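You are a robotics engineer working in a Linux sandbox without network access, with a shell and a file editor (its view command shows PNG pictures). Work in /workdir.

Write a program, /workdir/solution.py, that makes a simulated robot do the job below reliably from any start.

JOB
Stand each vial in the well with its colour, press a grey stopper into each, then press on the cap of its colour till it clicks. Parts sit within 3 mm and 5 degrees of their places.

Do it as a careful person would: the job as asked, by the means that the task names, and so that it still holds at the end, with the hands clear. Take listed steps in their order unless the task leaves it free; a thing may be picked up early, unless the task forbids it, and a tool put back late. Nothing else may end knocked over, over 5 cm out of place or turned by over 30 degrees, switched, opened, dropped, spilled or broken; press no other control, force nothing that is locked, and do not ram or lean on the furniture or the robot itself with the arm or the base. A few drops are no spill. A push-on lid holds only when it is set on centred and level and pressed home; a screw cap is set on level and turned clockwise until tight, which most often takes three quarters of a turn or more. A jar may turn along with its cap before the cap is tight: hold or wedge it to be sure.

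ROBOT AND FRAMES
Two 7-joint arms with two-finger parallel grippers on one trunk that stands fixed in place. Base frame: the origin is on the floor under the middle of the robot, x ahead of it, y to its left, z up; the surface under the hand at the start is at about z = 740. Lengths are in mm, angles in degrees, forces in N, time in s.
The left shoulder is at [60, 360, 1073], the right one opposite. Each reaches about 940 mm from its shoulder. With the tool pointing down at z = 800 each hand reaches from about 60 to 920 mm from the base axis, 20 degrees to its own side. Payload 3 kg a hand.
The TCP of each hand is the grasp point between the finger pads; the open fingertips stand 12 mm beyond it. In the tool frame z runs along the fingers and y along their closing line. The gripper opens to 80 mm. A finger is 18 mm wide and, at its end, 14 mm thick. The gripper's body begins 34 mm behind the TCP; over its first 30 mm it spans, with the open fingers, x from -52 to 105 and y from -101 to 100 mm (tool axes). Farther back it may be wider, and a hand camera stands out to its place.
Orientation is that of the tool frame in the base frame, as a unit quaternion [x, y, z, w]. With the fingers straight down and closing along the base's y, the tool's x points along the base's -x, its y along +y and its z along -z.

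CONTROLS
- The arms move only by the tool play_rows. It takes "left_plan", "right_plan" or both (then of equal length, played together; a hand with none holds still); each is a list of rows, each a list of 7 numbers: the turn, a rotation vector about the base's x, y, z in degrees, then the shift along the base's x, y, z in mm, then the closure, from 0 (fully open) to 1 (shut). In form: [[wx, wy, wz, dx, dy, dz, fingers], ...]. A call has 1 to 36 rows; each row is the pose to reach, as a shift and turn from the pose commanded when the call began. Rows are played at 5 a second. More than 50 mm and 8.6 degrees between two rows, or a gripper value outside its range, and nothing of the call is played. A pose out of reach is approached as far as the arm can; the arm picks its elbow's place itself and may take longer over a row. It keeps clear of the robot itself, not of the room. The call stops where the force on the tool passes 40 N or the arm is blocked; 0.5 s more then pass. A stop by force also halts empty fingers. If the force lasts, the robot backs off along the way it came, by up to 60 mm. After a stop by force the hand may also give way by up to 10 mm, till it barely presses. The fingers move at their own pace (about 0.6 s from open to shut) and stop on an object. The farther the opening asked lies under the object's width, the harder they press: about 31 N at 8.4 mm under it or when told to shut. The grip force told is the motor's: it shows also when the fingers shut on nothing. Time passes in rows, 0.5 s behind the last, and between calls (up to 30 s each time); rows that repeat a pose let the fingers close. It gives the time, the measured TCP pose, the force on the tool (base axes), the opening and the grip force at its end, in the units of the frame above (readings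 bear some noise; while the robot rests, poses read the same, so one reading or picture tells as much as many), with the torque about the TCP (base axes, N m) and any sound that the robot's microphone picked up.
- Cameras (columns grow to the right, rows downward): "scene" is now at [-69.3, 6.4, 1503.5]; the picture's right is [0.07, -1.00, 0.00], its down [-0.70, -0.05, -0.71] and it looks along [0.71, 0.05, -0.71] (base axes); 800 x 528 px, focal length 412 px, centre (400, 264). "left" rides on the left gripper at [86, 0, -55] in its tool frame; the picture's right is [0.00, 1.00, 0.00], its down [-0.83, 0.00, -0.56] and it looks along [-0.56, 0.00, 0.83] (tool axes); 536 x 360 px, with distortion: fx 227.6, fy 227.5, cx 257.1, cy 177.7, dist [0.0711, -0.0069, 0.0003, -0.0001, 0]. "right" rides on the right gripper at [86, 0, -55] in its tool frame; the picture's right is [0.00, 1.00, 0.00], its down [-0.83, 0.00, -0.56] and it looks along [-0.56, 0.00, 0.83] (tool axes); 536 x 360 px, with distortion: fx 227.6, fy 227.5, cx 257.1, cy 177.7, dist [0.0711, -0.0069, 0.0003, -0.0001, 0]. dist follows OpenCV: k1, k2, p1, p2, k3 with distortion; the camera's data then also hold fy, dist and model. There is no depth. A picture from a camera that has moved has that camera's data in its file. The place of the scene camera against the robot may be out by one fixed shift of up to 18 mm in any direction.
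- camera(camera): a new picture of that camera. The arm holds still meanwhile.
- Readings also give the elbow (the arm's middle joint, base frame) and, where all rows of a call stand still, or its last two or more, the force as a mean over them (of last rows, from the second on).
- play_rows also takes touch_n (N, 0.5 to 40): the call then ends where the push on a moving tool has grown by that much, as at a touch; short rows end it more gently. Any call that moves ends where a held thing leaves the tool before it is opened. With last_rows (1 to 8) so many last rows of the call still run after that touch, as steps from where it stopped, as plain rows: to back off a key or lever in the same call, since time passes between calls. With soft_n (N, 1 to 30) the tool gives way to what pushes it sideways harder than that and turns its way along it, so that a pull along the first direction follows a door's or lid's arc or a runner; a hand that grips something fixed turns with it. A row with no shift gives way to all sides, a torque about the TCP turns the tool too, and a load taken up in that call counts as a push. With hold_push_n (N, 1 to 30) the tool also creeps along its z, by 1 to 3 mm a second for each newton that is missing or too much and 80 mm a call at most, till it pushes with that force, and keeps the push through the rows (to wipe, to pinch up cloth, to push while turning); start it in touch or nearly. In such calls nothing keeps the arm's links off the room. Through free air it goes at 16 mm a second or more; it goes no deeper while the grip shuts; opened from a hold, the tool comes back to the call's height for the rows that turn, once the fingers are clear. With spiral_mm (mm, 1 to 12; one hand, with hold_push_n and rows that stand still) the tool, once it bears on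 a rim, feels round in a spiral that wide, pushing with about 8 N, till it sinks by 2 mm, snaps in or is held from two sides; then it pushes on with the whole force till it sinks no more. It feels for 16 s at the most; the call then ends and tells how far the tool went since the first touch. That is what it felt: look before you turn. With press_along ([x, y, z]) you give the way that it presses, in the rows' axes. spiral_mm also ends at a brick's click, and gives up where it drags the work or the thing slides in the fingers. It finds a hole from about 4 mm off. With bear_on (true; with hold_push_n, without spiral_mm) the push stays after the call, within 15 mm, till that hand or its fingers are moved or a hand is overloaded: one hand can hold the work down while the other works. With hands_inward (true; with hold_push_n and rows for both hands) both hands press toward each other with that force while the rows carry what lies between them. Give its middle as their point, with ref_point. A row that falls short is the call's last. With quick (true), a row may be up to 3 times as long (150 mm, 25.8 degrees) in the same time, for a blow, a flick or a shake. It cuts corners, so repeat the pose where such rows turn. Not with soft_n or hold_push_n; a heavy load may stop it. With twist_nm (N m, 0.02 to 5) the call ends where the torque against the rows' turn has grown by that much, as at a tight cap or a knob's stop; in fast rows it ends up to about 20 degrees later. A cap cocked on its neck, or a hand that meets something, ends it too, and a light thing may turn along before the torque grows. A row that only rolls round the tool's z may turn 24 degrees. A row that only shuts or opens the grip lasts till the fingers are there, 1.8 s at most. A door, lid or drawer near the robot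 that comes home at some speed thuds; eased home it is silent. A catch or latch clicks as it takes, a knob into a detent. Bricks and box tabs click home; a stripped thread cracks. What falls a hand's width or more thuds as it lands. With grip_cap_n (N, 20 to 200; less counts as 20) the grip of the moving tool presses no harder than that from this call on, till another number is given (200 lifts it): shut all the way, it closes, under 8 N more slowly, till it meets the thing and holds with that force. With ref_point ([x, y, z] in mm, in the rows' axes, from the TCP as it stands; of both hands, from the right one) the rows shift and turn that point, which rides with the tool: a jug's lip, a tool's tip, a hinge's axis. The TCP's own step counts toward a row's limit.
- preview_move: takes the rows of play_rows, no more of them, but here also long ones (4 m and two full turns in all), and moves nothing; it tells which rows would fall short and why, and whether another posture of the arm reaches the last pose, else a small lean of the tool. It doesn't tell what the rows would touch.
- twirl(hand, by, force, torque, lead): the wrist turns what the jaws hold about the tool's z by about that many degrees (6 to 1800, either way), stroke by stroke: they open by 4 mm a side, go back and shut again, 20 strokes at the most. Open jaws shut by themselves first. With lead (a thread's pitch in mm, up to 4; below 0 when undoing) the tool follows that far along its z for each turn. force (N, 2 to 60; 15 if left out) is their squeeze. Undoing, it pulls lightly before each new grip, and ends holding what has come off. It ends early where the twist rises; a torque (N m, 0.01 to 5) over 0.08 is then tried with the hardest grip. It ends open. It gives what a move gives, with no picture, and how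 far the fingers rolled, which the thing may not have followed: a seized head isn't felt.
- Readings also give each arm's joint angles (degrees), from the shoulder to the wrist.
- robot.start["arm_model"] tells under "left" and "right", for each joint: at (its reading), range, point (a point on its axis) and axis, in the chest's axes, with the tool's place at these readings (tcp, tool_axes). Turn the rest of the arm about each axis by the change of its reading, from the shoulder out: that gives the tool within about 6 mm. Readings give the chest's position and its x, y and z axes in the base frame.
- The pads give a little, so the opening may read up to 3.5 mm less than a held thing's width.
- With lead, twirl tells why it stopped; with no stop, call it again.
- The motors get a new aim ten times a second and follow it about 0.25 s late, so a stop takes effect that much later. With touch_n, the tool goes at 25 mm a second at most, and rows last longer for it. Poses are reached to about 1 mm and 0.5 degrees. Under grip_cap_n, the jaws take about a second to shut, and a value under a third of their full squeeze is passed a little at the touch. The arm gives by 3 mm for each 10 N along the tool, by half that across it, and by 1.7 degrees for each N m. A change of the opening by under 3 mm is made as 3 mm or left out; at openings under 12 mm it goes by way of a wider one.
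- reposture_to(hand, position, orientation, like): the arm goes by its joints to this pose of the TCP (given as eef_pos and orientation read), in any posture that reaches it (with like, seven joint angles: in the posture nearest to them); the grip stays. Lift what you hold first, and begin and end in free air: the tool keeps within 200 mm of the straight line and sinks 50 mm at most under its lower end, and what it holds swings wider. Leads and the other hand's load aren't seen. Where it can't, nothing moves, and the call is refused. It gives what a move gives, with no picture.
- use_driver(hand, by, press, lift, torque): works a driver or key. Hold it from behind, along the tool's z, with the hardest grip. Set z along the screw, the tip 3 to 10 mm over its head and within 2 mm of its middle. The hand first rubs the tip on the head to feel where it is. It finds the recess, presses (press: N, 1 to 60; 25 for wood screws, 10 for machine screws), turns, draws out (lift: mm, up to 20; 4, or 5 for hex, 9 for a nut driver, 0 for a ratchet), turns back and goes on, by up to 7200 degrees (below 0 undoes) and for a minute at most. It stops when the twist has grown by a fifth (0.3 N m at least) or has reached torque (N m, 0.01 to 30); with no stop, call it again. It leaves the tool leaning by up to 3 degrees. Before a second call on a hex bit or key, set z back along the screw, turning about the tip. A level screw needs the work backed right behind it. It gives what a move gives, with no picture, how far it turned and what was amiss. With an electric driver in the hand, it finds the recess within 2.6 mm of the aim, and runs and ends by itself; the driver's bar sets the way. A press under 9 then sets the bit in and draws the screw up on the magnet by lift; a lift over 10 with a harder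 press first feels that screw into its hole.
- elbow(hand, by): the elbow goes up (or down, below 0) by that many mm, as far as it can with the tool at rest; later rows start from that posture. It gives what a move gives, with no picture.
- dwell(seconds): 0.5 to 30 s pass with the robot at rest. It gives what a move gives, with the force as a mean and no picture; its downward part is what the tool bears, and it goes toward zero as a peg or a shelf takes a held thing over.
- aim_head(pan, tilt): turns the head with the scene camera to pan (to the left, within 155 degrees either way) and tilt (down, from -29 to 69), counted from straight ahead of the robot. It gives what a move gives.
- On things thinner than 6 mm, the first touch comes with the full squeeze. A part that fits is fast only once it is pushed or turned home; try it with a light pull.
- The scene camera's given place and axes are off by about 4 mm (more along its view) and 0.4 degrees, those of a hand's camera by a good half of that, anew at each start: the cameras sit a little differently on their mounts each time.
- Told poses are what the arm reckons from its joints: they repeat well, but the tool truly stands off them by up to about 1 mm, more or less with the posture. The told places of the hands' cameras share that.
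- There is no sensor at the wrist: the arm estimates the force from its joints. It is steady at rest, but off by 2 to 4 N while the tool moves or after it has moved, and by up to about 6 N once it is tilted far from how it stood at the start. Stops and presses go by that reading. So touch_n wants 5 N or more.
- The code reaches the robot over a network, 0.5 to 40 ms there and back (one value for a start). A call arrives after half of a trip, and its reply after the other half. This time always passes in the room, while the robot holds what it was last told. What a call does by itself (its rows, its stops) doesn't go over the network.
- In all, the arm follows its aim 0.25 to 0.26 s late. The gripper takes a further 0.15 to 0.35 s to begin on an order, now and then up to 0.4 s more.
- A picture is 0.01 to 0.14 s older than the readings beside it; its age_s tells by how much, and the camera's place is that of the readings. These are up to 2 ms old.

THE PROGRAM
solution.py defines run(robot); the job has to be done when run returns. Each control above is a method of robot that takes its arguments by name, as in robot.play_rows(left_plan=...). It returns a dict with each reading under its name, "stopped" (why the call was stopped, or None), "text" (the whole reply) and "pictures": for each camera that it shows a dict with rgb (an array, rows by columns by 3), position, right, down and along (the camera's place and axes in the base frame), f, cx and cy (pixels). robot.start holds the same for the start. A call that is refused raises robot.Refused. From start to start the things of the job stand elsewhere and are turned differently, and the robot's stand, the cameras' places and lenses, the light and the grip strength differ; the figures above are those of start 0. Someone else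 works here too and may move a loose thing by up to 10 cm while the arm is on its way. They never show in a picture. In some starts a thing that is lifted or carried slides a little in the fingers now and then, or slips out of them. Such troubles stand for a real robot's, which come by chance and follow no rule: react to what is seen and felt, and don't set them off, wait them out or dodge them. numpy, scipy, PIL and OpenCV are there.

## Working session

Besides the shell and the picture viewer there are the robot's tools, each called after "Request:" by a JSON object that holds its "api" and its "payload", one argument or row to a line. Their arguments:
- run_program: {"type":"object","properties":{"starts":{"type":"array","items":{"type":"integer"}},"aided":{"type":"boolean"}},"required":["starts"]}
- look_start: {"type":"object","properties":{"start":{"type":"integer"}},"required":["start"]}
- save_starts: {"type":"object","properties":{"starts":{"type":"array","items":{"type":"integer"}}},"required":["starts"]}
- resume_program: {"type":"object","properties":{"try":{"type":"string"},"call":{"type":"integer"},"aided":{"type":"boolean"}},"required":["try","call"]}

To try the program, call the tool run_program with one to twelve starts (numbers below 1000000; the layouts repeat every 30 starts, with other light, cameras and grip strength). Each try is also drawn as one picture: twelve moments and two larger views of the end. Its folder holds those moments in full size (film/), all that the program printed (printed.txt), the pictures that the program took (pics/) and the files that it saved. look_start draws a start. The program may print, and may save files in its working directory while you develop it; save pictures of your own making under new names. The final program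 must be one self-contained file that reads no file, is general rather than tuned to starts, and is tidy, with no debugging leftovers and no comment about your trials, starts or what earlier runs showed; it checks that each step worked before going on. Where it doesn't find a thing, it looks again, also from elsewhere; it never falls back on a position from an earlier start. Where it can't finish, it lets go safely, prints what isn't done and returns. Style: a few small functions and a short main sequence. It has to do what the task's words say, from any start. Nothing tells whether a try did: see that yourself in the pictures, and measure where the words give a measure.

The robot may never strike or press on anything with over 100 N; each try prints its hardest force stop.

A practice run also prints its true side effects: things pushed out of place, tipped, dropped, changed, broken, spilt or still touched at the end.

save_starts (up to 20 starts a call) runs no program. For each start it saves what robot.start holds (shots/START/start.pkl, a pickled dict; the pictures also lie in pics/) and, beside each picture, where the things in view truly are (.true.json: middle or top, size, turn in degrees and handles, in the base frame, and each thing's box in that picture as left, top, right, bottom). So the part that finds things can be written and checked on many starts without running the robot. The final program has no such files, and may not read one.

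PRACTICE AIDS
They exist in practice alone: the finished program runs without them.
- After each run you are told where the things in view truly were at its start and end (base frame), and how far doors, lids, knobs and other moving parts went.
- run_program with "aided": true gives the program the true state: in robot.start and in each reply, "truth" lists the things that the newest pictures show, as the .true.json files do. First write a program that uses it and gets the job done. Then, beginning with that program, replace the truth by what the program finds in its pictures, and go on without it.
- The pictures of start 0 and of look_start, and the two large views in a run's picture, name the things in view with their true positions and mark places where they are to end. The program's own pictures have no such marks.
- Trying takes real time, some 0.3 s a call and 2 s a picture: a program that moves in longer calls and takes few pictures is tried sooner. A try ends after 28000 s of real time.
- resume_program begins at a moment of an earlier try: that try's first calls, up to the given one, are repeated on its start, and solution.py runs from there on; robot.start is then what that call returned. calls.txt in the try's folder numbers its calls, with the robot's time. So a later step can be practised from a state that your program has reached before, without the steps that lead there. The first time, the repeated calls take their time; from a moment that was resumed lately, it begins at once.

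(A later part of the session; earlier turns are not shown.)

```bash
cd /workdir && awk '$1>=280 && $1<=299' runs/013_start3/notes.txt | cut -c1-260; echo; for s in 6 14 21 23 19 10; do echo == $s; grep -B4 -m2 "was stopped" runs/013_start$s/notes.txt | cut -c1-240; done; cat dev/note.py
```

```text
280 play r n2 [784.2 -58.4 764.2] l0 y150 w38.5 off[-0.1  0.   0.1] F[-1.4 -1.9 -0.4] j[  12   73   22   50  -25   61 -119]   
281 play r n3 [784.  -58.3 799.8] l0 y150 w38.5 off[-0.2  0.1 -0.4] F[ 0.3 -1.2 -1. ] j[  11   68   23   53  -24   62 -119]   
283 play r n8 [674.9 -26.1 910.8] l0 y150 w38.5 off[-0.  -0.2  0.6] F[-0.8 -0.9 -0.9] j[   6   40   28   89  -21   56 -110]   
283 look #31
283 held green cap [-0.   0.2 -0.8] a0.0 0.77 | [-0.   0.2 -0.8] a0.0 0.77 | [-1.3 -0.   0. ] a-0.3 0.78  err [ 0.5 -1.6 -0.1] t1
283 block [675.8 -26.3 777. ] moved [ 0.2 -0.   0. ]
283 vial off [0.1 0.8 0. ] 0.49 err [-0.1 -0.5  0. ] t0
286 play r n8 [675.3 -24.5 874.1] l0 y150 w38.5 off[-0.   0.5 -0.3] F[-0.3 -0.7 -0.2] j[   7   43   27   89  -23   53 -109] {'touch_n': 9}  
288 play r n11 [675.7 -25.1 856.7] l0 y150 w38.5 off[ 0.4 -0.1  4.3] F[-2.  -0.3  2. ] j[   7   45   26   90  -24   51 -108] {'touch_n': 8}  stopped in row 11 (right hand): the force on the tool change
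288 insert green cap left -0.7 lateral [ 0.4 -0.1]
288 insert green cap left -0.7 lateral [ 0.4 -0.1]
290 play r n2 [675.7 -25.1 856.7] l0 y150 w52.5 off[0. 0. 0.] F[-2.1 -0.2  0.9] j[   7   45   26   90  -24   51 -108]   
290 play r n1 [675.1 -25.3 878.5] l0 y150 w52.5 off[-0.6 -0.2 -0.2] F[ 0.1  0.3 -0.7] j[   7   42   27   90  -23   52 -109]   
292 play r n2 [675.1 -25.1 878.7] l0 y150 w0.0 off[0.  0.2 0.2] F[-0.2  0.3 -0.5] j[   7   42   27   90  -23   52 -109]   
292 play r n1 [676.5 -26.6 875.8] l0 y150 w0.0 off[ 0.1 -0.7 -0.4] F[-0.7  0.7 -1. ] j[   7   43   27   90  -23   52 -109]   
297 play r n18 [677.6 -24.9 868.4] l1 y150 w0.0 off[ 1.2  1.  14.2] F[-6.2 -2.6 23.7] j[   7   44   26   90  -23   51 -108] {'touch_n': 26} snap 
298 play r n2 [676.5 -25.5 894.5] l0 y150 w0.0 off[ -1.1  -0.6 -13.9] F[ 0.4 -1.4 -0.9] j[   6   41   27   90  -22   54 -109]    TEXT ["right joints allow a turn about the tool's z of: [260.0, -110.0]"]
298 PRINT Looking again: the right arm was stopped on its way.

== 6
185 play r n2 [ 797.4 -161.8  883.7] l0 y75 w0.0 off[0.2 0.  1. ] F[0.2 0.8 3.1] j[ 14  52   2  67  -2  61 -59]   
186 play r n2 [ 796.3 -161.4  872.7] l0 y75 w0.0 off[-0.3  0.   0. ] F[0.3 0.5 3.3] j[ 14  52   2  68  -2  60 -59]   
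190 play r n19 [ 798.5 -160.5  865.6] l1 y75 w0.0 off[ 1.9  0.9 14.9] F[-5.2 -1.5 25.6] j[ 14  53   2  67  -2  59 -59] {'touch_n': 26} snap 
191 play r n2 [ 796.6 -161.   890.2] l0 y75 w0.0 off[ -1.9  -0.5 -15.4] F[0.4 0.  0.6] j[ 14  51   2  67  -2  62 -59]    TEXT ["right joints allow a turn about the tool's z of: [190.0, -160.0]"]
191 PRINT Looking again: the right arm was stopped on its way.
== 14
89 play l n2 [674.1 357.3 889.6] l0 y0 w45.0 off[-0.  -0.1 -0.6] F[ 0.2  1.1 -0.1] j[  0  25   1 113   0  42   1]   
92 play l n10 [674.3 357.6 840.8] l0 y0 w45.0 off[0.2 0.2 0.6] F[-0.6  1.   0.2] j[  0  30   0 113   0  37   1] {'touch_n': 9}  
94 play l n2 [674.3 357.5 840.9] l0 y0 w31.2 off[ 0.  -0.1  0.1] F[-0.7  0.7  0.2] j[  0  30   0 113   0  37   1]   
95 play l n3 [673.8 357.5 877.3] l0 y0 w21.0 off[-0.5  0.   0.4] F[-0.2  0.6 -0.3] j[  0  26   0 113   0  41   1]   stopped in row 3 (left hand): the held thing left the tool; 
95 PRINT Looking again: the left arm was stopped on its way.
--
328 play r n2 [734.9 -62.1 884. ] l0 y0 w0.0 off[0.  0.  0.3] F[0.4 0.4 0.1] j[ 12  47  17  78 -15  57  31]   
329 play r n2 [733.9 -62.2 872.1] l0 y0 w0.0 off[-0.1  0.2 -0.6] F[ 0.6 -0.5  0.6] j[ 12  48  16  78 -15  56  31]   
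333 play r n18 [735.5 -61.8 865.6] l0 y0 w0.0 off[ 1.5  0.6 14.9] F[-5.3 -1.7 24. ] j[ 12  49  16  77 -15  56  31] {'touch_n': 26} snap 
334 play r n2 [734.  -62.3 890.8] l0 y-0 w0.0 off[ -1.5  -0.5 -14.8] F[ 0.7  0.4 -1.5] j[ 12  46  16  78 -14  58  31]    TEXT ["right joints allow a turn about the tool's z of: [100.0, -260.0]"]
334 PRINT Looking again: the right arm was stopped on its way.
== 21
196 play r n2 [728.2   8.5 882.8] l0 y-0 w0.0 off[-0.1  0.1  0.8] F[-0.8 -1.3 -0.6] j[27 52  3 67 -3 62 31]   
197 play r n2 [727.1   8.4 872.8] l0 y-0 w0.0 off[-0.2  0.1  0.1] F[-0.4 -1.2  0.8] j[27 53  3 67 -3 61 31]   
201 play r n19 [728.4   9.2 864.9] l0 y-0 w0.0 off[ 1.1  0.9 14.2] F[-5.7 -4.1 23. ] j[27 54  3 67 -3 60 31] {'touch_n': 26} snap 
202 play r n2 [726.8   7.9 889.8] l0 y-0 w0.0 off[ -1.6  -1.3 -15.1] F[-0.2 -1.   0.7] j[27 51  3 67 -3 62 31]    TEXT ["right joints allow a turn about the tool's z of: [100.0, -250.0]"]
202 PRINT Looking again: the right arm was stopped on its way.
== 23
152 play r n2 [761.4  -6.4 885.6] l20 y75 w0.0 off[1.2 0.3 0.8] F[ 1.2 -0.5  1.2] j[ 14  50  15  76   6  43 -57]   
153 play r n2 [761.4  -0.2 874.8] l20 y75 w0.0 off[-0.9  0.3 -0.2] F[ 0.6 -1.1  1. ] j[ 14  52  15  75   6  42 -57]   
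158 play r n19 [763.9   0.3 868.3] l20 y75 w0.0 off[ 1.6  0.8 15.3] F[-3.4 -0.6 21.1] j[ 14  53  15  74   6  41 -57] {'touch_n': 26} snap 
159 play r n2 [762.3  -1.2 892.8] l20 y75 w0.0 off[ -1.6  -1.5 -15.5] F[-0.1 -0.1  0.8] j[ 14  50  15  75   6  44 -57]    TEXT ["right joints allow a turn about the tool's z of: [190.0, -170.0]"]
159 PRINT Looking again: the right arm was stopped on its way.
== 19
344 play r n2 [755.7  32.5 885.6] l10 y45 w0.0 off[ 0.  -0.1  1. ] F[0.8 0.2 0.2] j[ 34  54  -7  66  11  51 -21]   
345 play r n2 [760.5  36.4 874.2] l10 y45 w0.0 off[ 0.4 -0.8  0.1] F[ 1.9 -0.7  1.3] j[ 34  56  -7  64  11  51 -21]   
349 play r n19 [760.7  38.4 868. ] l11 y45 w0.0 off[ 0.6  1.2 15.9] F[-4.  -4.3 23.6] j[ 34  57  -7  63  11  50 -21] {'touch_n': 26} snap 
350 play r n2 [759.2  37.7 890.4] l10 y45 w0.0 off[ -1.5  -0.7 -17.6] F[ 1.7 -0.4 -0.5] j[ 34  55  -7  64  10  52 -21]    TEXT ["right joints allow a turn about the tool's z of: [150.0, -210.0]"]
350 PRINT Looking again: the right arm was stopped on its way.
== 10
254 play r n2 [753.4  41.1 878.6] l10 y180 w0.0 off[-0.1  0.3  0. ] F[2.  1.  0.3] j[  20   57   18   62  -24   55 -138]   
255 play r n1 [760.1  41.4 874.5] l10 y180 w0.0 off[-0.1 -0.2  0.4] F[ 1.7 -0.6 -0.6] j[  20   59   18   59  -24   56 -139]   
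260 play r n19 [761.7  42.6 867.1] l11 y180 w0.0 off[ 1.5  1.  15. ] F[-0.1 -0.4 20. ] j[  21   60   17   59  -24   54 -138] {'touch_n': 26} snap 
261 play r n2 [759.9  42.2 891.4] l10 y180 w0.0 off[ -1.8  -0.4 -15.7] F[ 1.5 -0.2 -3.4] j[  20   58   18   60  -24   57 -139]    TEXT ["right joints allow a turn about the tool's z of: [280.0, -70.0]"]
261 PRINT Looking again: the right arm was stopped on its way.


# ---- debugging
import pickle, time, traceback
np.set_printoptions(suppress=True, precision=1, linewidth=200)
DBG = {"clock": 0, "truth": [], "n": 0, "log": [], "calls": 0}
class _Log:
    f = None
    def write(self, s):
        self.f = self.f or open("notes.txt", "w"); self.f.write(s)
    def flush(self): self.f.flush()
LOG = _Log()
_print = print
def print(*a):
    _print("%.0f" % DBG["clock"], *a); LOG.write("%.0f PRINT %s\n" % (DBG["clock"], " ".join(map(str, a)))); LOG.flush()
def _t(part):
    nm = {"vial": part.colour + " label vial", "cap": part.colour + " vial cap", "stopper": "vial stopper"}[part.kind]
    c = [t for t in DBG["truth"] if t["name"] == nm]
    if not c: return ""
    t = min(c, key=lambda t: np.linalg.norm(part.pose.p - t["centre"]))
    return "err %s t%d" % (part.pose.p - t["centre"], t["tilt"])
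def _p(part): return "%s %s t%.0f>%.0f %s" % (part, part.pose.p, part.tilt, heading(part.pose.R[:, 2]), _t(part))
def _tool(t): return "%s l%.0f y%.0f" % (t.p, angle(t.R[:, 2], -Z), swing_of(t.R)[1])
def note(what, *a):
    s = None
    if what == "found": s = "%s %.2f" % (_p(a[0]), a[1])
    if what == "play":
        h, poses, opt, r = a; DBG["clock"] = r["clock"]
        s = "%s n%d %s w%.1f off%s F%s j%s %s %s %s" % (h.side[0], len(poses), _tool(h.pose), h.width, h.pose.p - poses[-1].p, np.array(r[h.side + "_ft_force"]), np.array(r[h.side + "_joint angles"]).round().astype(int), opt or "", r.get("heard") or "", (r["stopped"] or "")[:60] + (" TEXT " + repr([l for l in r["text"].split("\n") if not l.startswith(("left_", "right_", "chest", "head", "clock", "truth"))])[:900] if not opt and np.linalg.norm(h.pose.p - poses[-1].p) > 5 else ""))
    if what == "look":
        h, r = a; DBG["truth"] = r.get("truth", []); DBG["n"] += 1
        DBG["log"].append(dict(side=h.side, pose=tuple(h.pose), mount=tuple(h.mount), width=h.width, pic=r["pictures"][h.side], truth=DBG["truth"], held=h.held and (h.held.kind, h.held.colour, tuple(h.held.pose))))
        s = "#%d" % (DBG["n"] - 1)
    if what == "held":
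        h, part, found, pose = a
        d = lambda p: "%s a%.1f" % ((p.p - part.pose.p) @ h.pose.R, np.degrees(np.arcsin(np.cross(part.pose.R[:, 2], p.R[:, 2]) @ h.pose.R[:, 1])))
        s = "%s %s %s %s" % (part, " | ".join("%s %.2f" % (d(p), v) for v, p in found), ["", "SLID", "SWUNG"][[p is pose for _, p in found].index(True)], _t(part.at(pose)))
    if what == "close": s = "%s moved %s %.2f views %d" % (_p(a[1]), a[1].pose.p - a[0].pose.p, a[2], a[3])
    if what == "plan":
        p = a[1]; s = "%s %s w%.0f pitch %.0f cost %.1f grasp %s goal %s t%.0f" % (a[0], p.hold.side, p.hold.width, np.degrees(np.arctan2(-p.hold.pose.R[0, 2], -p.hold.pose.R[2, 2])), p.cost, _tool(p.grasp), p.goal.pose.p, p.goal.tilt)
    if what == "block": s = "%s moved %s" % (a[1].p, a[1].p - a[0].p)
    if what == "vial": s = "off %s %.2f %s" % (a[1].pose.p - a[0].pose.p, a[2], _t(a[1]))
    if what == "insert": s = "%s left %.1f lateral %s" % (a[1], a[3], (a[0].carried().pose.p - a[1].pose.p)[:2])
    LOG.write("%.0f %s %s\n" % (DBG["clock"], what, s if s else a)); LOG.flush()
_run = run
def run(robot):
    try: _run(robot)
    except Exception: traceback.print_exc(file=__import__("sys").stdout); print("CRASH")
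    print("END")
    pickle.dump(DBG["log"], open("log.pkl", "wb"))
```

```bash
cd /workdir && cat src/a_head.py src/b_view.py src/c_find.py
```

```text
"""Stands three vials in their wells, stoppers them and caps them.

The hand cameras find the things by fitting their known outlines. A planner
picks hand and grasp by reach and clearance. Parts that lie, lean, are out of
reach or would get shut in are first set upright on a free spot of the board.
Lengths are in mm, angles in degrees, places in the base frame.
"""
from collections import Counter, namedtuple
from copy import copy
from dataclasses import dataclass
from functools import partial
from itertools import islice, product, takewhile

import cv2
import numpy as np
from scipy import ndimage
from scipy.optimize import least_squares
from scipy.spatial.transform import Rotation

X, Y, Z = np.eye(3)
CORNERS = np.array([[1, 1, 0], [-1, 1, 0], [-1, -1, 0], [1, -1, 0]])
COLOURS = ("red", "green", "blue")
HUE = dict(zip(COLOURS, 2.1 * np.eye(3) - 0.7), dark=-np.ones(3) / 3, any=np.zeros(3))

TABLE, BOARD_TOP, WELL_FLOOR, BLOCK_TOP = 740.0, 749.0, 755.0, 777.0
BOARD_HALF, BLOCK_HALF = np.array([140.0, 380.0]), np.array([120.0, 40.0])
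BOARD_RIM, WELL_PITCH, RING_RADII = 4.0, 78.0, (28.9, 33.9)

# The parts' shapes, as (radius, low, high) along the axis, counted from the middle.
DRUMS = {"vial": ((26.0, -47.0, 25.0), (16.0, 25.0, 47.0)),
         "stopper": ((10.3, -6.5, 2.0), (15.5, 2.0, 6.0)),
         "cap": ((20.0, -7.5, 7.5),)}
# Profiles of their rims, as (radius, height) from below.
LIP, FLANGE, PLUG = ((15.9, 41.4), (15.9, 46.1)), ((15.3, 1.9), (15.3, 5.9)), ((10.2, -6.5), (11.0, 1.9))
CAP = ((19.5, -7.3), (19.5, 6.0), (18.0, 7.5))
BANDS = ((-18.8, -14.7), (4.2, 13.6))
SEAT_HEIGHT = {"vial": 802.0, "stopper": 848.5, "cap": 850.5}

Pose = namedtuple("Pose", "p R")


# ---------------------------------------------------------------- geometry

def unit(v):
    return v / (np.linalg.norm(v, axis=-1, keepdims=True) + 1e-12)


def turn(axis, degrees):
    return Rotation.from_rotvec(np.asarray(axis) * degrees, degrees=True).as_matrix()


def angle(a, b):
    return float(np.degrees(np.arccos(np.clip(unit(a) @ unit(b), -1, 1))))


def heading(v):
    return float(np.degrees(np.arctan2(v[1], v[0])))


def placed(pose, points):
    """Points of the pose's own frame, in the base frame."""
    return pose.p + np.asarray(points) @ pose.R.T


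def local(pose, points):
    """Points of the base frame, in the pose's own frame."""
    return (np.asarray(points) - pose.p) @ pose.R


def flat_pose(x, y, z, yaw=0.0):
    return Pose(np.array([x, y, z], float), turn(Z, yaw))


def grid(*axes):
    return np.stack(np.meshgrid(*axes, indexing="ij"), -1).astype(float)


def spokes(count):
    a = (np.arange(count) + 0.5) * 2 * np.pi / count
    return np.c_[np.cos(a), np.sin(a), 0 * a]




def compose(outer, inner):
    return Pose(placed(outer, inner.p), outer.R @ inner.R)


def inverse(pose):
    return Pose(-pose.p @ pose.R, pose.R.T)


def moved(pose, shift):
    return Pose(pose.p + shift, pose.R)


def at_height(pose, z):
    return moved(pose, Z * (z - pose.p[2]))


def apart(a, b):
    """How far two poses differ: mm and degrees, summed."""
    return np.linalg.norm(a.p - b.p) + np.degrees(Rotation.from_matrix(a.R @ b.R.T).magnitude())


def tipped(tilt, toward):
    """Axes with z tipped by tilt toward a heading, and y level."""
    return turn(Z, toward) @ turn(Y, tilt)


def box_gap(pose, half, points):
    """How far points lie outside a box; below 0 inside."""
    over = np.abs(local(pose, points)) - half
    return np.linalg.norm(np.maximum(over, 0), axis=-1) + np.minimum(over.max(-1), 0)


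@dataclass(eq=False)
class Part:
    """A vial, stopper or cap; its pose is that of its middle, with z along its axis."""
    kind: str
    colour: str
    pose: Pose

    def __str__(self):
        return f"{self.colour} {self.kind}"

    def at(self, pose):
        return Part(self.kind, self.colour, pose)

    @property
    def tilt(self):
        return angle(self.pose.R[:, 2], Z)

    def hull(self, margin=0.0):
        rims = [spokes(16) * (radius + margin) + Z * height
                for radius, low, high in DRUMS[self.kind] for height in (low, high)]
        return placed(self.pose, np.vstack(rims))

    def resting(self, floor):
        """The part, raised or lowered till it bears on a floor."""
        return self.at(Pose(self.pose.p + Z * (floor - self.hull()[:, 2].min()), self.pose.R))

    def gap(self, points):
        q = local(self.pose, points)
        across, gaps = np.hypot(q[..., 0], q[..., 1]), []
        for radius, low, high in DRUMS[self.kind]:
            out, over = across - radius, np.maximum(low - q[..., 2], q[..., 2] - high)
            gaps.append(np.hypot(np.maximum(out, 0), np.maximum(over, 0)) + np.minimum(np.maximum(out, over), 0))
        return np.min(gaps, 0)
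# ---------------------------------------------------------------- pictures

def told_camera(picture):
    u, _, vt = np.linalg.svd(np.array([picture[k] for k in ("right", "down", "along")], float).T)
    return Pose(np.array(picture["position"], float), u @ vt)


class View:
    """A picture, evened out in brightness, with its camera's pose."""

    def __init__(self, picture, camera):
        self.camera = camera
        self.focal = np.array([picture["f"], picture.get("fy", picture["f"])])
        self.centre = np.array([picture["cx"], picture["cy"]]) - 0.5
        self.dist = picture.get("dist", np.zeros(5))
        rgb = picture["rgb"].astype(np.float32)
        self.rgb = rgb / np.float32(np.percentile(rgb.mean(2), 96))
        self.clear = np.ones(rgb.shape[:2], np.float32)
        self._slopes = {}

    def project(self, points):
        q = local(self.camera, points)
        xy = np.clip(q[..., :2] / np.maximum(q[..., 2:], 1e-3), -1.6, 1.6)
        x, y = xy[..., 0], xy[..., 1]
        r2 = x * x + y * y
        k1, k2, p1, p2, k3 = self.dist
        gain = 1 + r2 * (k1 + r2 * (k2 + r2 * k3))
        bent = np.stack([x * gain + 2 * p1 * x * y + p2 * (r2 + 2 * x * x),
                         y * gain + 2 * p2 * x * y + p1 * (r2 + 2 * y * y)], -1)
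        return bent * self.focal + self.centre

    @staticmethod
    def sample(image, pixels):
        return cv2.remap(image, pixels.astype(np.float32), None, cv2.INTER_LINEAR)

    def without(self, hulls):
        """The view, less what lies behind the convex hull of each of these sets of points."""
        view = copy(self)
        view.clear = self.clear.copy()
        for points in hulls:
            cv2.fillConvexPoly(view.clear, cv2.convexHull(np.round(self.project(points)).astype(np.int32)), 0.0)
        return view

    def shows(self, point):
        return self.sample(self.clear, self.project(point)[None, None])[0, 0] > 0.5

    def scale(self, point):
        """Pixels per mm at a point."""
        return self.focal[0] / max(local(self.camera, point)[2], 30.0)

    def slopes(self, blur):
        """The colours' steps along columns and rows, at this blur in pixels."""
        blur = float(min((0.7, 1.0, 1.5, 2.2, 3.2), key=lambda b: abs(np.log(b / blur))))
        if blur not in self._slopes:
            smooth = cv2.GaussianBlur(self.rgb, (0, 0), blur) * np.float32(2.5 * np.hypot(blur, 0.9))
            self._slopes[blur] = np.gradient(smooth, axis=1), np.gradient(smooth, axis=0)
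        return self._slopes[blur]


# ---------------------------------------------------------------- outlines
# An outline is a table of edge points in a thing's own frame, as seen from the
# eye: point, tangent, the side that has the hue, and that hue ("any": unknown).

def edge(points, along, inward, hue):
    return np.stack(np.broadcast_arrays(points, along, inward, HUE[hue]), 1).astype(float)


def line(a, b, inward, hue, count):
    return edge(np.linspace(a, b, count), np.subtract(b, a), inward, hue)


def circle(radius, height, out, inward, hue):
    return edge(out * radius + Z * height, np.cross(Z, out), inward, hue)


def flanks(radius, low, high, eye, hue, count):
    """The two straight sides of a cylinder's silhouette."""
    spread = np.degrees(np.arccos(min(radius / max(np.hypot(*eye[:2]), 1e-6), 1.0)))
    outs = [turn(Z, heading(eye) + sign * spread)[:, 0] for sign in (1, -1)]
    sides = np.vstack([line(o * radius + Z * low, o * radius + Z * high, -o, hue, count) for o in outs])
    return sides if spread > 60 else sides[:0]


def lathed(profile, eye, hue, count, creases=False):
    """The silhouette of a turned, convex shape; with creases, also its rims between faces in view."""
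    (radius, low), (_, high), out = *profile[:2], spokes(count)
    ends = [(0, low), *profile, (0, profile[-1][1])]
    facing = [(z2 - z1) * (out @ eye - r1) > (r2 - r1) * (eye[2] - z1) for (r1, z1), (r2, z2) in zip(ends, ends[1:])]
    rims = [flanks(radius, 0.7 * low + 0.3 * high, 0.3 * low + 0.7 * high, eye, hue, 2)]
    for (r, z), below, above in zip(profile, facing, facing[1:]):
        rim, crease = out[below != above], out[below & above & creases]
        rims += [circle(r, z, rim, Z * (1 if z == low else -1) - rim, hue), circle(r, z, crease, -crease, "any")]
    return np.vstack(rims)


def cap_outline(colour, eye):
    glares = eye[2] > CAP[-1][1] and np.linalg.norm(eye) < 130
    top = circle(*CAP[-1], spokes(20), -spokes(20), "any")
    return np.vstack([lathed(CAP, eye, colour, 36), top if glares else top[:0]])


def stopper_outline(_, eye):
    radius, under = FLANGE[0]
    plug = lathed(PLUG, eye, "any", 20, creases=True)
    plug = plug[plug[:, 0, 2] < under - 1]
    if eye[2] > under:
        point = plug[:, 0]
        through = point + (eye - point) * ((under - point[:, 2]) / (eye[2] - point[:, 2]))[:, None]
        plug = plug[np.hypot(*through.T[:2]) > radius + 1]
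    return np.vstack([lathed(FLANGE, eye, "any", 32, creases=True), plug])


def vial_outline(colour, eye):
    radius, foot, _ = DRUMS["vial"][0]
    out = spokes(36)
    out = out[(unit(eye - out * radius) * out).sum(1) > 0.25]
    rims = [circle(radius + 0.15, height, out, side * Z, colour)
            for band in BANDS for height, side in zip(band, (1, -1))]
    end = circle(radius - 1, foot + 1, spokes(20), -spokes(20), "any") if eye[2] < foot else lathed(LIP, eye, "any", 20)
    return np.vstack(rims + [flanks(radius, foot + 8, BANDS[1][1], eye, "any", 10), end])


def block_outline(_, eye):
    out = spokes(28)
    rings = [circle(radius, 0, out, side * out, colour) + [X * WELL_PITCH * (k - 1), 0 * X, 0 * X, 0 * X]
             for k, colour in enumerate(COLOURS) for radius, side in zip(RING_RADII, (1, -1))]
    return np.vstack(rings)


def board_outline(_, eye):
    corners = CORNERS * [*(BOARD_HALF - BOARD_RIM), 0]
    return np.vstack([line(a, b, -unit(a + b), "dark", 30) for a, b in zip(corners, np.roll(corners, 1, 0))])


def pads_outline(opening, eye):
    """The black pads against the fingers and the background, in the tool's frame."""
    edges = []
    for side in (1, -1):
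        def at(x, y, z):
            return np.array([x, side * (opening / 2 + y), z])
        edges += [line(at(8.4, 9.5, 8.75), at(8.4, 9.65, -3.25), -side * Y, "dark", 10),
                  line(at(6.4, 8.07, -5.25), at(-7.6, 8.07, -5.25), -side * Y, "dark", 10),
                  line(at(8.4, 2.5, 10.32), at(8.4, 7, 10.32), -Z, "dark", 5),
                  line(at(-9.6, 2, -4.52), at(-9.6, 6, -4.52), X, "dark", 5)]
    return np.vstack(edges)


# ---------------------------------------------------------------- fitting

def trace(outline, pose, view):
    """An outline's points, their pixels, their normals there and their hues."""
    edges = outline(local(pose, view.camera.p))
    points = edges[:, 0]
    pixels, ahead, inside = (view.project(placed(pose, points + 0.2 * unit(step)))
                             for step in (0 * points, edges[:, 1], edges[:, 2]))
    normals = unit(ahead - pixels)[:, ::-1] * [1, -1]
    normals *= np.where(((inside - pixels) * normals).sum(1) < 0, -1, 1)[:, None]
    return points, pixels, normals.astype(np.float32), edges[:, 3].astype(np.float32)


def contrast(view, pixels, normals, hues, blur):
    """How strong an edge of the right kind lies at these pixels (tries x points)."""
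    du, dv = (view.sample(slope, pixels) for slope in view.slopes(blur))
    across = du * normals[:, :1] + dv * normals[:, 1:]
    strength = np.einsum("tpc,pc->tp", across, hues)
    plain = ~hues.any(1)
    if plain.any():
        along = du[:, plain] * normals[plain, 1:] - dv[:, plain] * normals[plain, :1]
        strength[:, plain] = salience(across[:, plain]) - salience(along)
    return strength


def salience(steps):
    light = steps.mean(-1)
    return np.sqrt(light ** 2 + 3 * (steps[..., 0] - steps[..., 2]) ** 2)


def match(outline, pose, views, blur, shifts=np.zeros((1, 3))):
    """How well the outline fits the views, from 0 to 1, for each shift of the pose."""
    total, count = 0.0, 5.0
    for view in views:
        _, pixels, normals, hues = trace(outline, pose, view)
        if len(pixels):
            pixels = pixels + (view.project(pose.p + shifts) - view.project(pose.p))[:, None]
            clear = view.sample(view.clear, pixels) * min(view.scale(pose.p), 1.0) ** 2
            strength = contrast(view, pixels, normals, hues, blur * view.scale(pose.p))
            total, count = total + (np.tanh(strength / 0.12) * clear).sum(1), count + clear.sum(1)
    return total / count + np.zeros(len(shifts))


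def nudged(pose, change):
    return Pose(pose.p + change[:3], turn(change[3:], 1) @ pose.R)


def along(*ways):
    """The freedom to shift along these ways."""
    return np.c_[ways, np.zeros((len(ways), 3))]


def nearest_edges(outline, pose, view, reach):
    """For each of the outline's points, the best edge within reach (mm) of it."""
    points, pixels, normals, hues = trace(outline, pose, view)
    if not len(points):
        return points, pixels, normals, np.zeros(0)
    span = max(reach * view.scale(pose.p), 1.5)
    steps = np.linspace(-span, span, 21)[:, None]
    strength = contrast(view, pixels + steps[..., None] * normals, normals, hues, span / 5)
    best = (strength * (1 - 0.4 * (steps / span) ** 2))[1:-1].argmax(0) + 1
    before, peak, after = (strength[best + k, np.arange(len(best))] for k in (-1, 0, 1))
    between = np.clip(0.5 * (after - before) / np.maximum(2 * peak - before - after, 1e-6), -1, 1)
    found = pixels + (steps[best, 0] + between * span / 10)[:, None] * normals
    weight = np.tanh(np.maximum(peak - 0.02, 0) / 0.12) * view.sample(view.clear, found[None])[0]
    return points, found, normals, weight


def fit(outline, pose, views, freedom, reaches=(4, 3, 2, 1.2)):
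    """Moves the pose, by the rows of freedom (shift and turn), onto the edges seen."""
    for reach in reaches:
        rows, misses, weights = [], [], []
        for view in views:
            points, found, normals, weight = nearest_edges(outline, pose, view, reach)

            def miss(change):
                return ((view.project(placed(nudged(pose, change), points)) - found) * normals).sum(1)
            misses.append(miss(np.zeros(6)))
            rows.append(np.array([miss(0.1 * way) - misses[-1] for way in freedom]).T / 0.1)
            weights.append(weight)
        rows, misses, weights = np.vstack(rows), np.concatenate(misses), np.concatenate(weights)
        step = np.zeros(len(freedom))
        for tolerance in (3.0, 1.5, 1.0, 0.7, 0.5):
            trust = rows.T * weights / (1 + ((misses + rows @ step) / tolerance) ** 2)
            step = np.linalg.solve(trust @ rows + 0.02 * np.eye(len(step)), -trust @ misses)
        pose = nudged(pose, step @ freedom)
    return pose


SLIDE, SHIFT, SLIDE_TURN, FREE = (np.eye(6)[k] for k in ([0, 1], [0, 1, 2], [0, 1, 5], range(6)))


def find_mount(picture, tool, opening):
    """The camera's true pose on the gripper, from where it sees the finger pads."""
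    told = told_camera(picture)
    view = View(picture, Pose(local(tool, told.p), tool.R.T @ told.R))

    def outline(eye):
        return pads_outline(opening, eye)
    tries = [flat_pose(*(view.camera.R[:, 2] * depth)) for depth in range(-12, 13, 2)]
    across = grid(np.arange(-7, 7.1, 0.7), np.arange(-7, 7.1, 0.7), [0]).reshape(-1, 3) @ view.camera.R.T
    scores = np.array([match(outline, pose, [view], 0.6, across) for pose in tries])
    depth, shift = np.unravel_index(scores.argmax(), scores.shape)
    pads = Pose(tries[depth].p + across[shift], np.eye(3))
    pads = fit(outline, pads, [view], np.vstack([SHIFT, np.r_[0, 0, 0, view.camera.R[:, 2]]]), (1.5, 1, 0.8))
    return Pose(local(pads, view.camera.p), pads.R.T @ view.camera.R)


# ---------------------------------------------------------------- finding things

CELL = 2.5
MAP = grid(np.arange(380, 1090, CELL), np.arange(-620, 640, CELL), [0])[:, :, 0]
PRINT_SPOTS = {"red": ((-64, -95, 59), (-47, 36, 90), (-50, 171, 85), (-34, 81, 114)),
               "green": ((-65, -134, 59), (-49, 0, 86), (-51, 135, 82), (-33, 119, 114)),
               "blue": ((-65, -174, 59), (-52, -36, 81), (-55, 98, 77), (-32, 157, 113))}
OUTLINES = {"vial": vial_outline, "stopper": stopper_outline, "cap": cap_outline}
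TILTS = {"vial": (57, 90), "stopper": (35, 62, 180), "cap": (22, 90)}
SEEDS = {"vial": (790, 14, 0.003), "stopper": (BOARD_TOP, 8, 0.09), "cap": (757, 8, 0.05)}
SURE, FAIR = 0.55, 0.3


def top_view(views, height, measure):
    """A map of a measure of the colours at one height: the mean over the views."""
    total, weight = 0.0, 0.1
    for view in views:
        pixels = view.project(MAP + Z * height)
        seen = view.sample(view.clear, pixels)
        total, weight = total + seen * measure(view.sample(view.rgb, pixels), seen), weight + seen
    return (total / weight).astype(np.float32)


def tint(colour):
    """The measure of how strongly a colour stands out from the other two."""
    k = COLOURS.index(colour)
    return lambda rgb, _: np.clip((rgb[..., k] - np.delete(rgb, k, -1).max(-1)) / (rgb[..., k] + 0.2) - 0.12, 0, 0.25)


def blurred(chart, width):
    return cv2.GaussianBlur(chart, (0, 0), width / CELL)


def best_place(marks, height, yaws):
    """The flat pose at which the marks, each a map and a point, sum up highest."""
    def shifted(chart, offset):
        shift = np.float32([[1, 0, -offset[1] / CELL], [0, 1, -offset[0] / CELL]])
        return cv2.warpAffine(chart, shift, chart.shape[::-1])
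    best = (-np.inf, None)
    for yaw in yaws:
        total = sum(shifted(chart, turn(Z, yaw) @ point) for chart, point in marks)
        if total.max() > best[0]:
            best = total.max(), flat_pose(*MAP.reshape(-1, 3)[total.argmax(), :2], height, yaw)
    return best[1]


def find_board(views):
    dark = blurred(top_view(views, BOARD_TOP, lambda rgb, _: np.clip(0.7 - rgb.mean(-1), 0, 0.25)), 4)
    slopes = np.gradient(dark)
    marks = [(side[0] * slopes[0] + side[1] * slopes[1], point)
             for point, _, side, _ in board_outline(None, None)[::2].astype(np.float32)]
    outline = partial(board_outline, None)
    pose = fit(outline, best_place(marks, BOARD_TOP, range(-12, 13)), views, SLIDE_TURN, (8, 5, 3))
    return pose if match(outline, pose, views, 1.5)[0] > FAIR else None


def find_leaflet(views, board):
    behind = local(board, MAP)[..., 0] > BOARD_HALF[0]
    marks = [(np.minimum(blurred(top_view(views, TABLE + spot[2], tint(colour)), 5), 0.1) * behind, spot)
             for colour, spots in PRINT_SPOTS.items() for spot in spots]
    return best_place(marks, TABLE, range(-12, 13))


def find_block(views):
    distance = np.hypot(*grid(*[np.arange(-18, 19) * CELL] * 2).transpose(2, 0, 1)) - np.mean(RING_RADII)
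    ring = np.exp(-(distance / 4) ** 2) - 0.4 * np.exp(-(distance / 10) ** 2)
    marks = [(cv2.filter2D(top_view(views, BLOCK_TOP, tint(colour)), -1, ring), X * WELL_PITCH * (k - 1))
             for k, colour in enumerate(COLOURS)]
    return refind_block(best_place(marks, BLOCK_TOP, range(0, 360, 2)), views)


def refind_block(pose, views):
    outline = partial(block_outline, None)
    pose = fit(outline, pose, views, SLIDE_TURN)
    return pose if match(outline, pose, views, 0.8)[0] > FAIR else None


def greyness(on_board, rgb, seen):
    """The measure of grey things: lighter than the board, less warm than the table."""
    light, cool = np.log(rgb.mean(-1) + 0.05), np.log((rgb[..., 2] + 0.05) / (rgb[..., 0] + 0.05))
    total = 0.0
    for region, shade in ((on_board, 0.5 * light), (~on_board, 2 * cool)):
        around = blurred(shade * seen * region, 30) / (blurred(seen * region, 30) + 1e-3)
        total = total + region * np.clip(shade - around - 0.02, 0, 0.25)
    return total


def outline_of(part):
    return partial(OUTLINES[part.kind], part.colour)


def score(part, views):
    return match(outline_of(part), part.pose, views, 0.5)[0]


def search(guesses, views, span):
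    """The best fit among the guessed poses of a part, each shifted by up to span."""
    steps = np.linspace(-span, span, 15)
    shifts, found = grid(steps, steps, [0]).reshape(-1, 3), []
    for guess in guesses:
        scores = match(outline_of(guess), guess.pose, views, span / 12, shifts)
        found.append((scores.max(), guess.at(Pose(guess.pose.p + shifts[scores.argmax()], guess.pose.R))))
    best = [part for _, part in sorted(found, key=lambda pair: -pair[0])[:3]]
    fits = [part.at(fit(outline_of(part), part.pose, views, FREE if part.tilt % 180 > 1 else SLIDE)) for part in best]
    return max(fits, key=lambda part: score(part, views))


class Scene:
    """What stands where: the fixtures, the loose parts, and what each well holds."""

    def __init__(self, board, leaflet, block):
        self.board, self.leaflet, self.block = board, leaflet, block
        self.loose, self.fitted = [], set()

    def seat(self, kind, colour):
        """A part as it is to end, in or over the well of a colour."""
        x, y, _ = placed(self.block, X * WELL_PITCH * (COLOURS.index(colour) - 1))
        return Part(kind, "grey" if kind == "stopper" else colour, flat_pose(x, y, SEAT_HEIGHT[kind]))

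    def parts(self):
        return self.loose + [self.seat(*step) for step in self.fitted]

    def changed(self, without=None, fitted=()):
        """The scene as it would be with a loose part gone and more parts fitted."""
        scene = copy(self)
        scene.loose, scene.fitted = [part for part in self.loose if part is not without], self.fitted | set(fitted)
        return scene

    def with_vials(self, without=None):
        """The scene as it would be once the vials stand in their wells."""
        scene = self.changed(without, [("vial", colour) for colour in COLOURS])
        scene.loose = [part for part in scene.loose if part.kind != "vial"]
        return scene

    def missing(self):
        """Each sort of part, with how many of them are neither known as loose nor fitted."""
        have = Counter((part.kind, part.colour) for part in self.parts())
        need = Counter((kind, self.seat(kind, colour).colour) for kind in ("cap", "vial", "stopper") for colour in COLOURS)
        return [(Part(*sort, None), count) for sort, count in (need - have).items()]

    def boxes(self):
        """Table, board, block and leaflet, each as a pose and half its size."""
        return [(flat_pose(700, 0, TABLE - 100), np.array([900, 900, 100])),
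                (Pose(self.board.p - Z * 50, self.board.R), np.r_[BOARD_HALF, 50]),
                (Pose(self.block.p - Z * 14, self.block.R), np.r_[BLOCK_HALF, 14]),
                (compose(self.leaflet, Pose(np.array([2.0, 0, 113]), turn(Y, 30))), np.array([34, 216, 156]))]

    def gaps(self, points):
        """For each thing, how near it comes to the points."""
        low, high = points.min(0) - 80, points.max(0) + 80
        near = [part for part in self.parts() if (low < part.pose.p).all() and (part.pose.p < high).all()]
        return np.array([box_gap(*box, points).min() for box in self.boxes()] + [part.gap(points).min() for part in near])

    def off_board(self, points):
        return (np.abs(local(self.board, points)[..., :2]) - BOARD_HALF).max(-1)

    def board_sides(self):
        rings = [CORNERS * [*(BOARD_HALF + more), 0] - Z * down for more, down in ((-7, 0), (2, 0), (2, 9))]
        return [placed(self.board, np.vstack([ring[[k - 1, k]] for ring in rings])) for k in range(4)]

    def lookalikes(self, kind):
        """The hulls of what could pass for a loose part: block, name tag, fitted parts, leaflet."""
        hulls = [placed(self.block, grid([-123, 123], [-43, 43], [-28, 1]).reshape(-1, 3)),
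                 placed(self.board, grid([-136, -104], [238, 372], [0]).reshape(-1, 3))]
        hulls += [self.seat(*step).hull(3) for step in self.fitted]
        leaflet = [[x, y, z] for x, z in ((-100, 0), (54, 265), (97, 0)) for y in (-214, 214)]
        return hulls if kind == "vial" else hulls + [placed(self.leaflet, leaflet)]

    def unblocked(self, view, part):
        """The view, less the other parts that stand before this one."""
        def distance(one):
            return np.linalg.norm((one.pose.p - view.camera.p)[:2])
        return view.without([other.hull(1) for other in self.parts()
                             if distance(other) < distance(part) and other.gap(part.pose.p) > 10])

    def guesses(self, part, point, tilts):
        outside = self.off_board(point)
        floors = [BOARD_TOP] * int(outside < 25) + [TABLE] * int(outside > -25)
        return [part.at(Pose(point, tipped(tilt, toward))).resting(floor)
                for tilt in tilts for toward in range(0, 360, 20 if tilt % 180 else 360) for floor in floors]

    def seeds(self, part, views, margin):
        """The spots within a margin of the board that hint at such a part, each with its strength."""
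        height, width, clear = SEEDS[part.kind]
        if part.kind == "stopper":
            views = [view.without(self.board_sides()) for view in views]
        measure = partial(greyness, self.off_board(MAP) < 0) if part.kind == "stopper" else tint(part.colour)
        chart = blurred(top_view(views, height, measure), width) / clear
        points = MAP + Z * height
        ahead, aside = local(self.leaflet, points).transpose(2, 0, 1)[:2]
        free = (ahead < np.where(np.abs(aside) < 212, -70, 100)) & (self.off_board(points) < margin)
        free &= box_gap(*self.boxes()[2], points) > 14
        tops = (chart == ndimage.maximum_filter(chart, 11)) & (chart > 0.5) & free
        order = np.argsort(-chart[tops])
        return list(zip(points[tops][order], np.minimum(chart[tops][order], 1.0)))

    def examine(self, part, seed, views, tilts):
        """The score and the pose of the part near a seed; upright unless a tilt fits better."""
        near = [view for view in views if view.shows(seed)] or views
        span = 42 if part.kind == "vial" else 14
        upright = search(self.guesses(part, seed, (0,)), near, span)
        tilted = search(self.guesses(part, seed, tilts), near, span) if tilts else upright
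        better = tilted.tilt > 10 and score(tilted, views) > score(upright, views) + 0.04
        return (score(tilted, views), tilted) if better else (score(upright, views), upright)

    def find(self, part, count, views, margin):
        """Looks all over the views for so many loose parts of one kind and colour."""
        views = [view.without(self.lookalikes(part.kind) + [other.hull(2) for other in self.loose]) for view in views]
        found, parts = [], []
        for seed, strength in self.seeds(part, views, margin)[:2 * count + 4]:
            if sum(value > SURE for value, _ in found) < count:
                value, one = self.examine(part, seed, views, TILTS[part.kind])
                found.append((value * strength ** 2, one))
        for value, one in sorted(found, key=lambda pair: -pair[0]):
            if value > FAIR and all(other.gap(one.pose.p) > 5 for other in parts):
                parts.append(one)
                note("found", one, value)
        return parts[:count]
```

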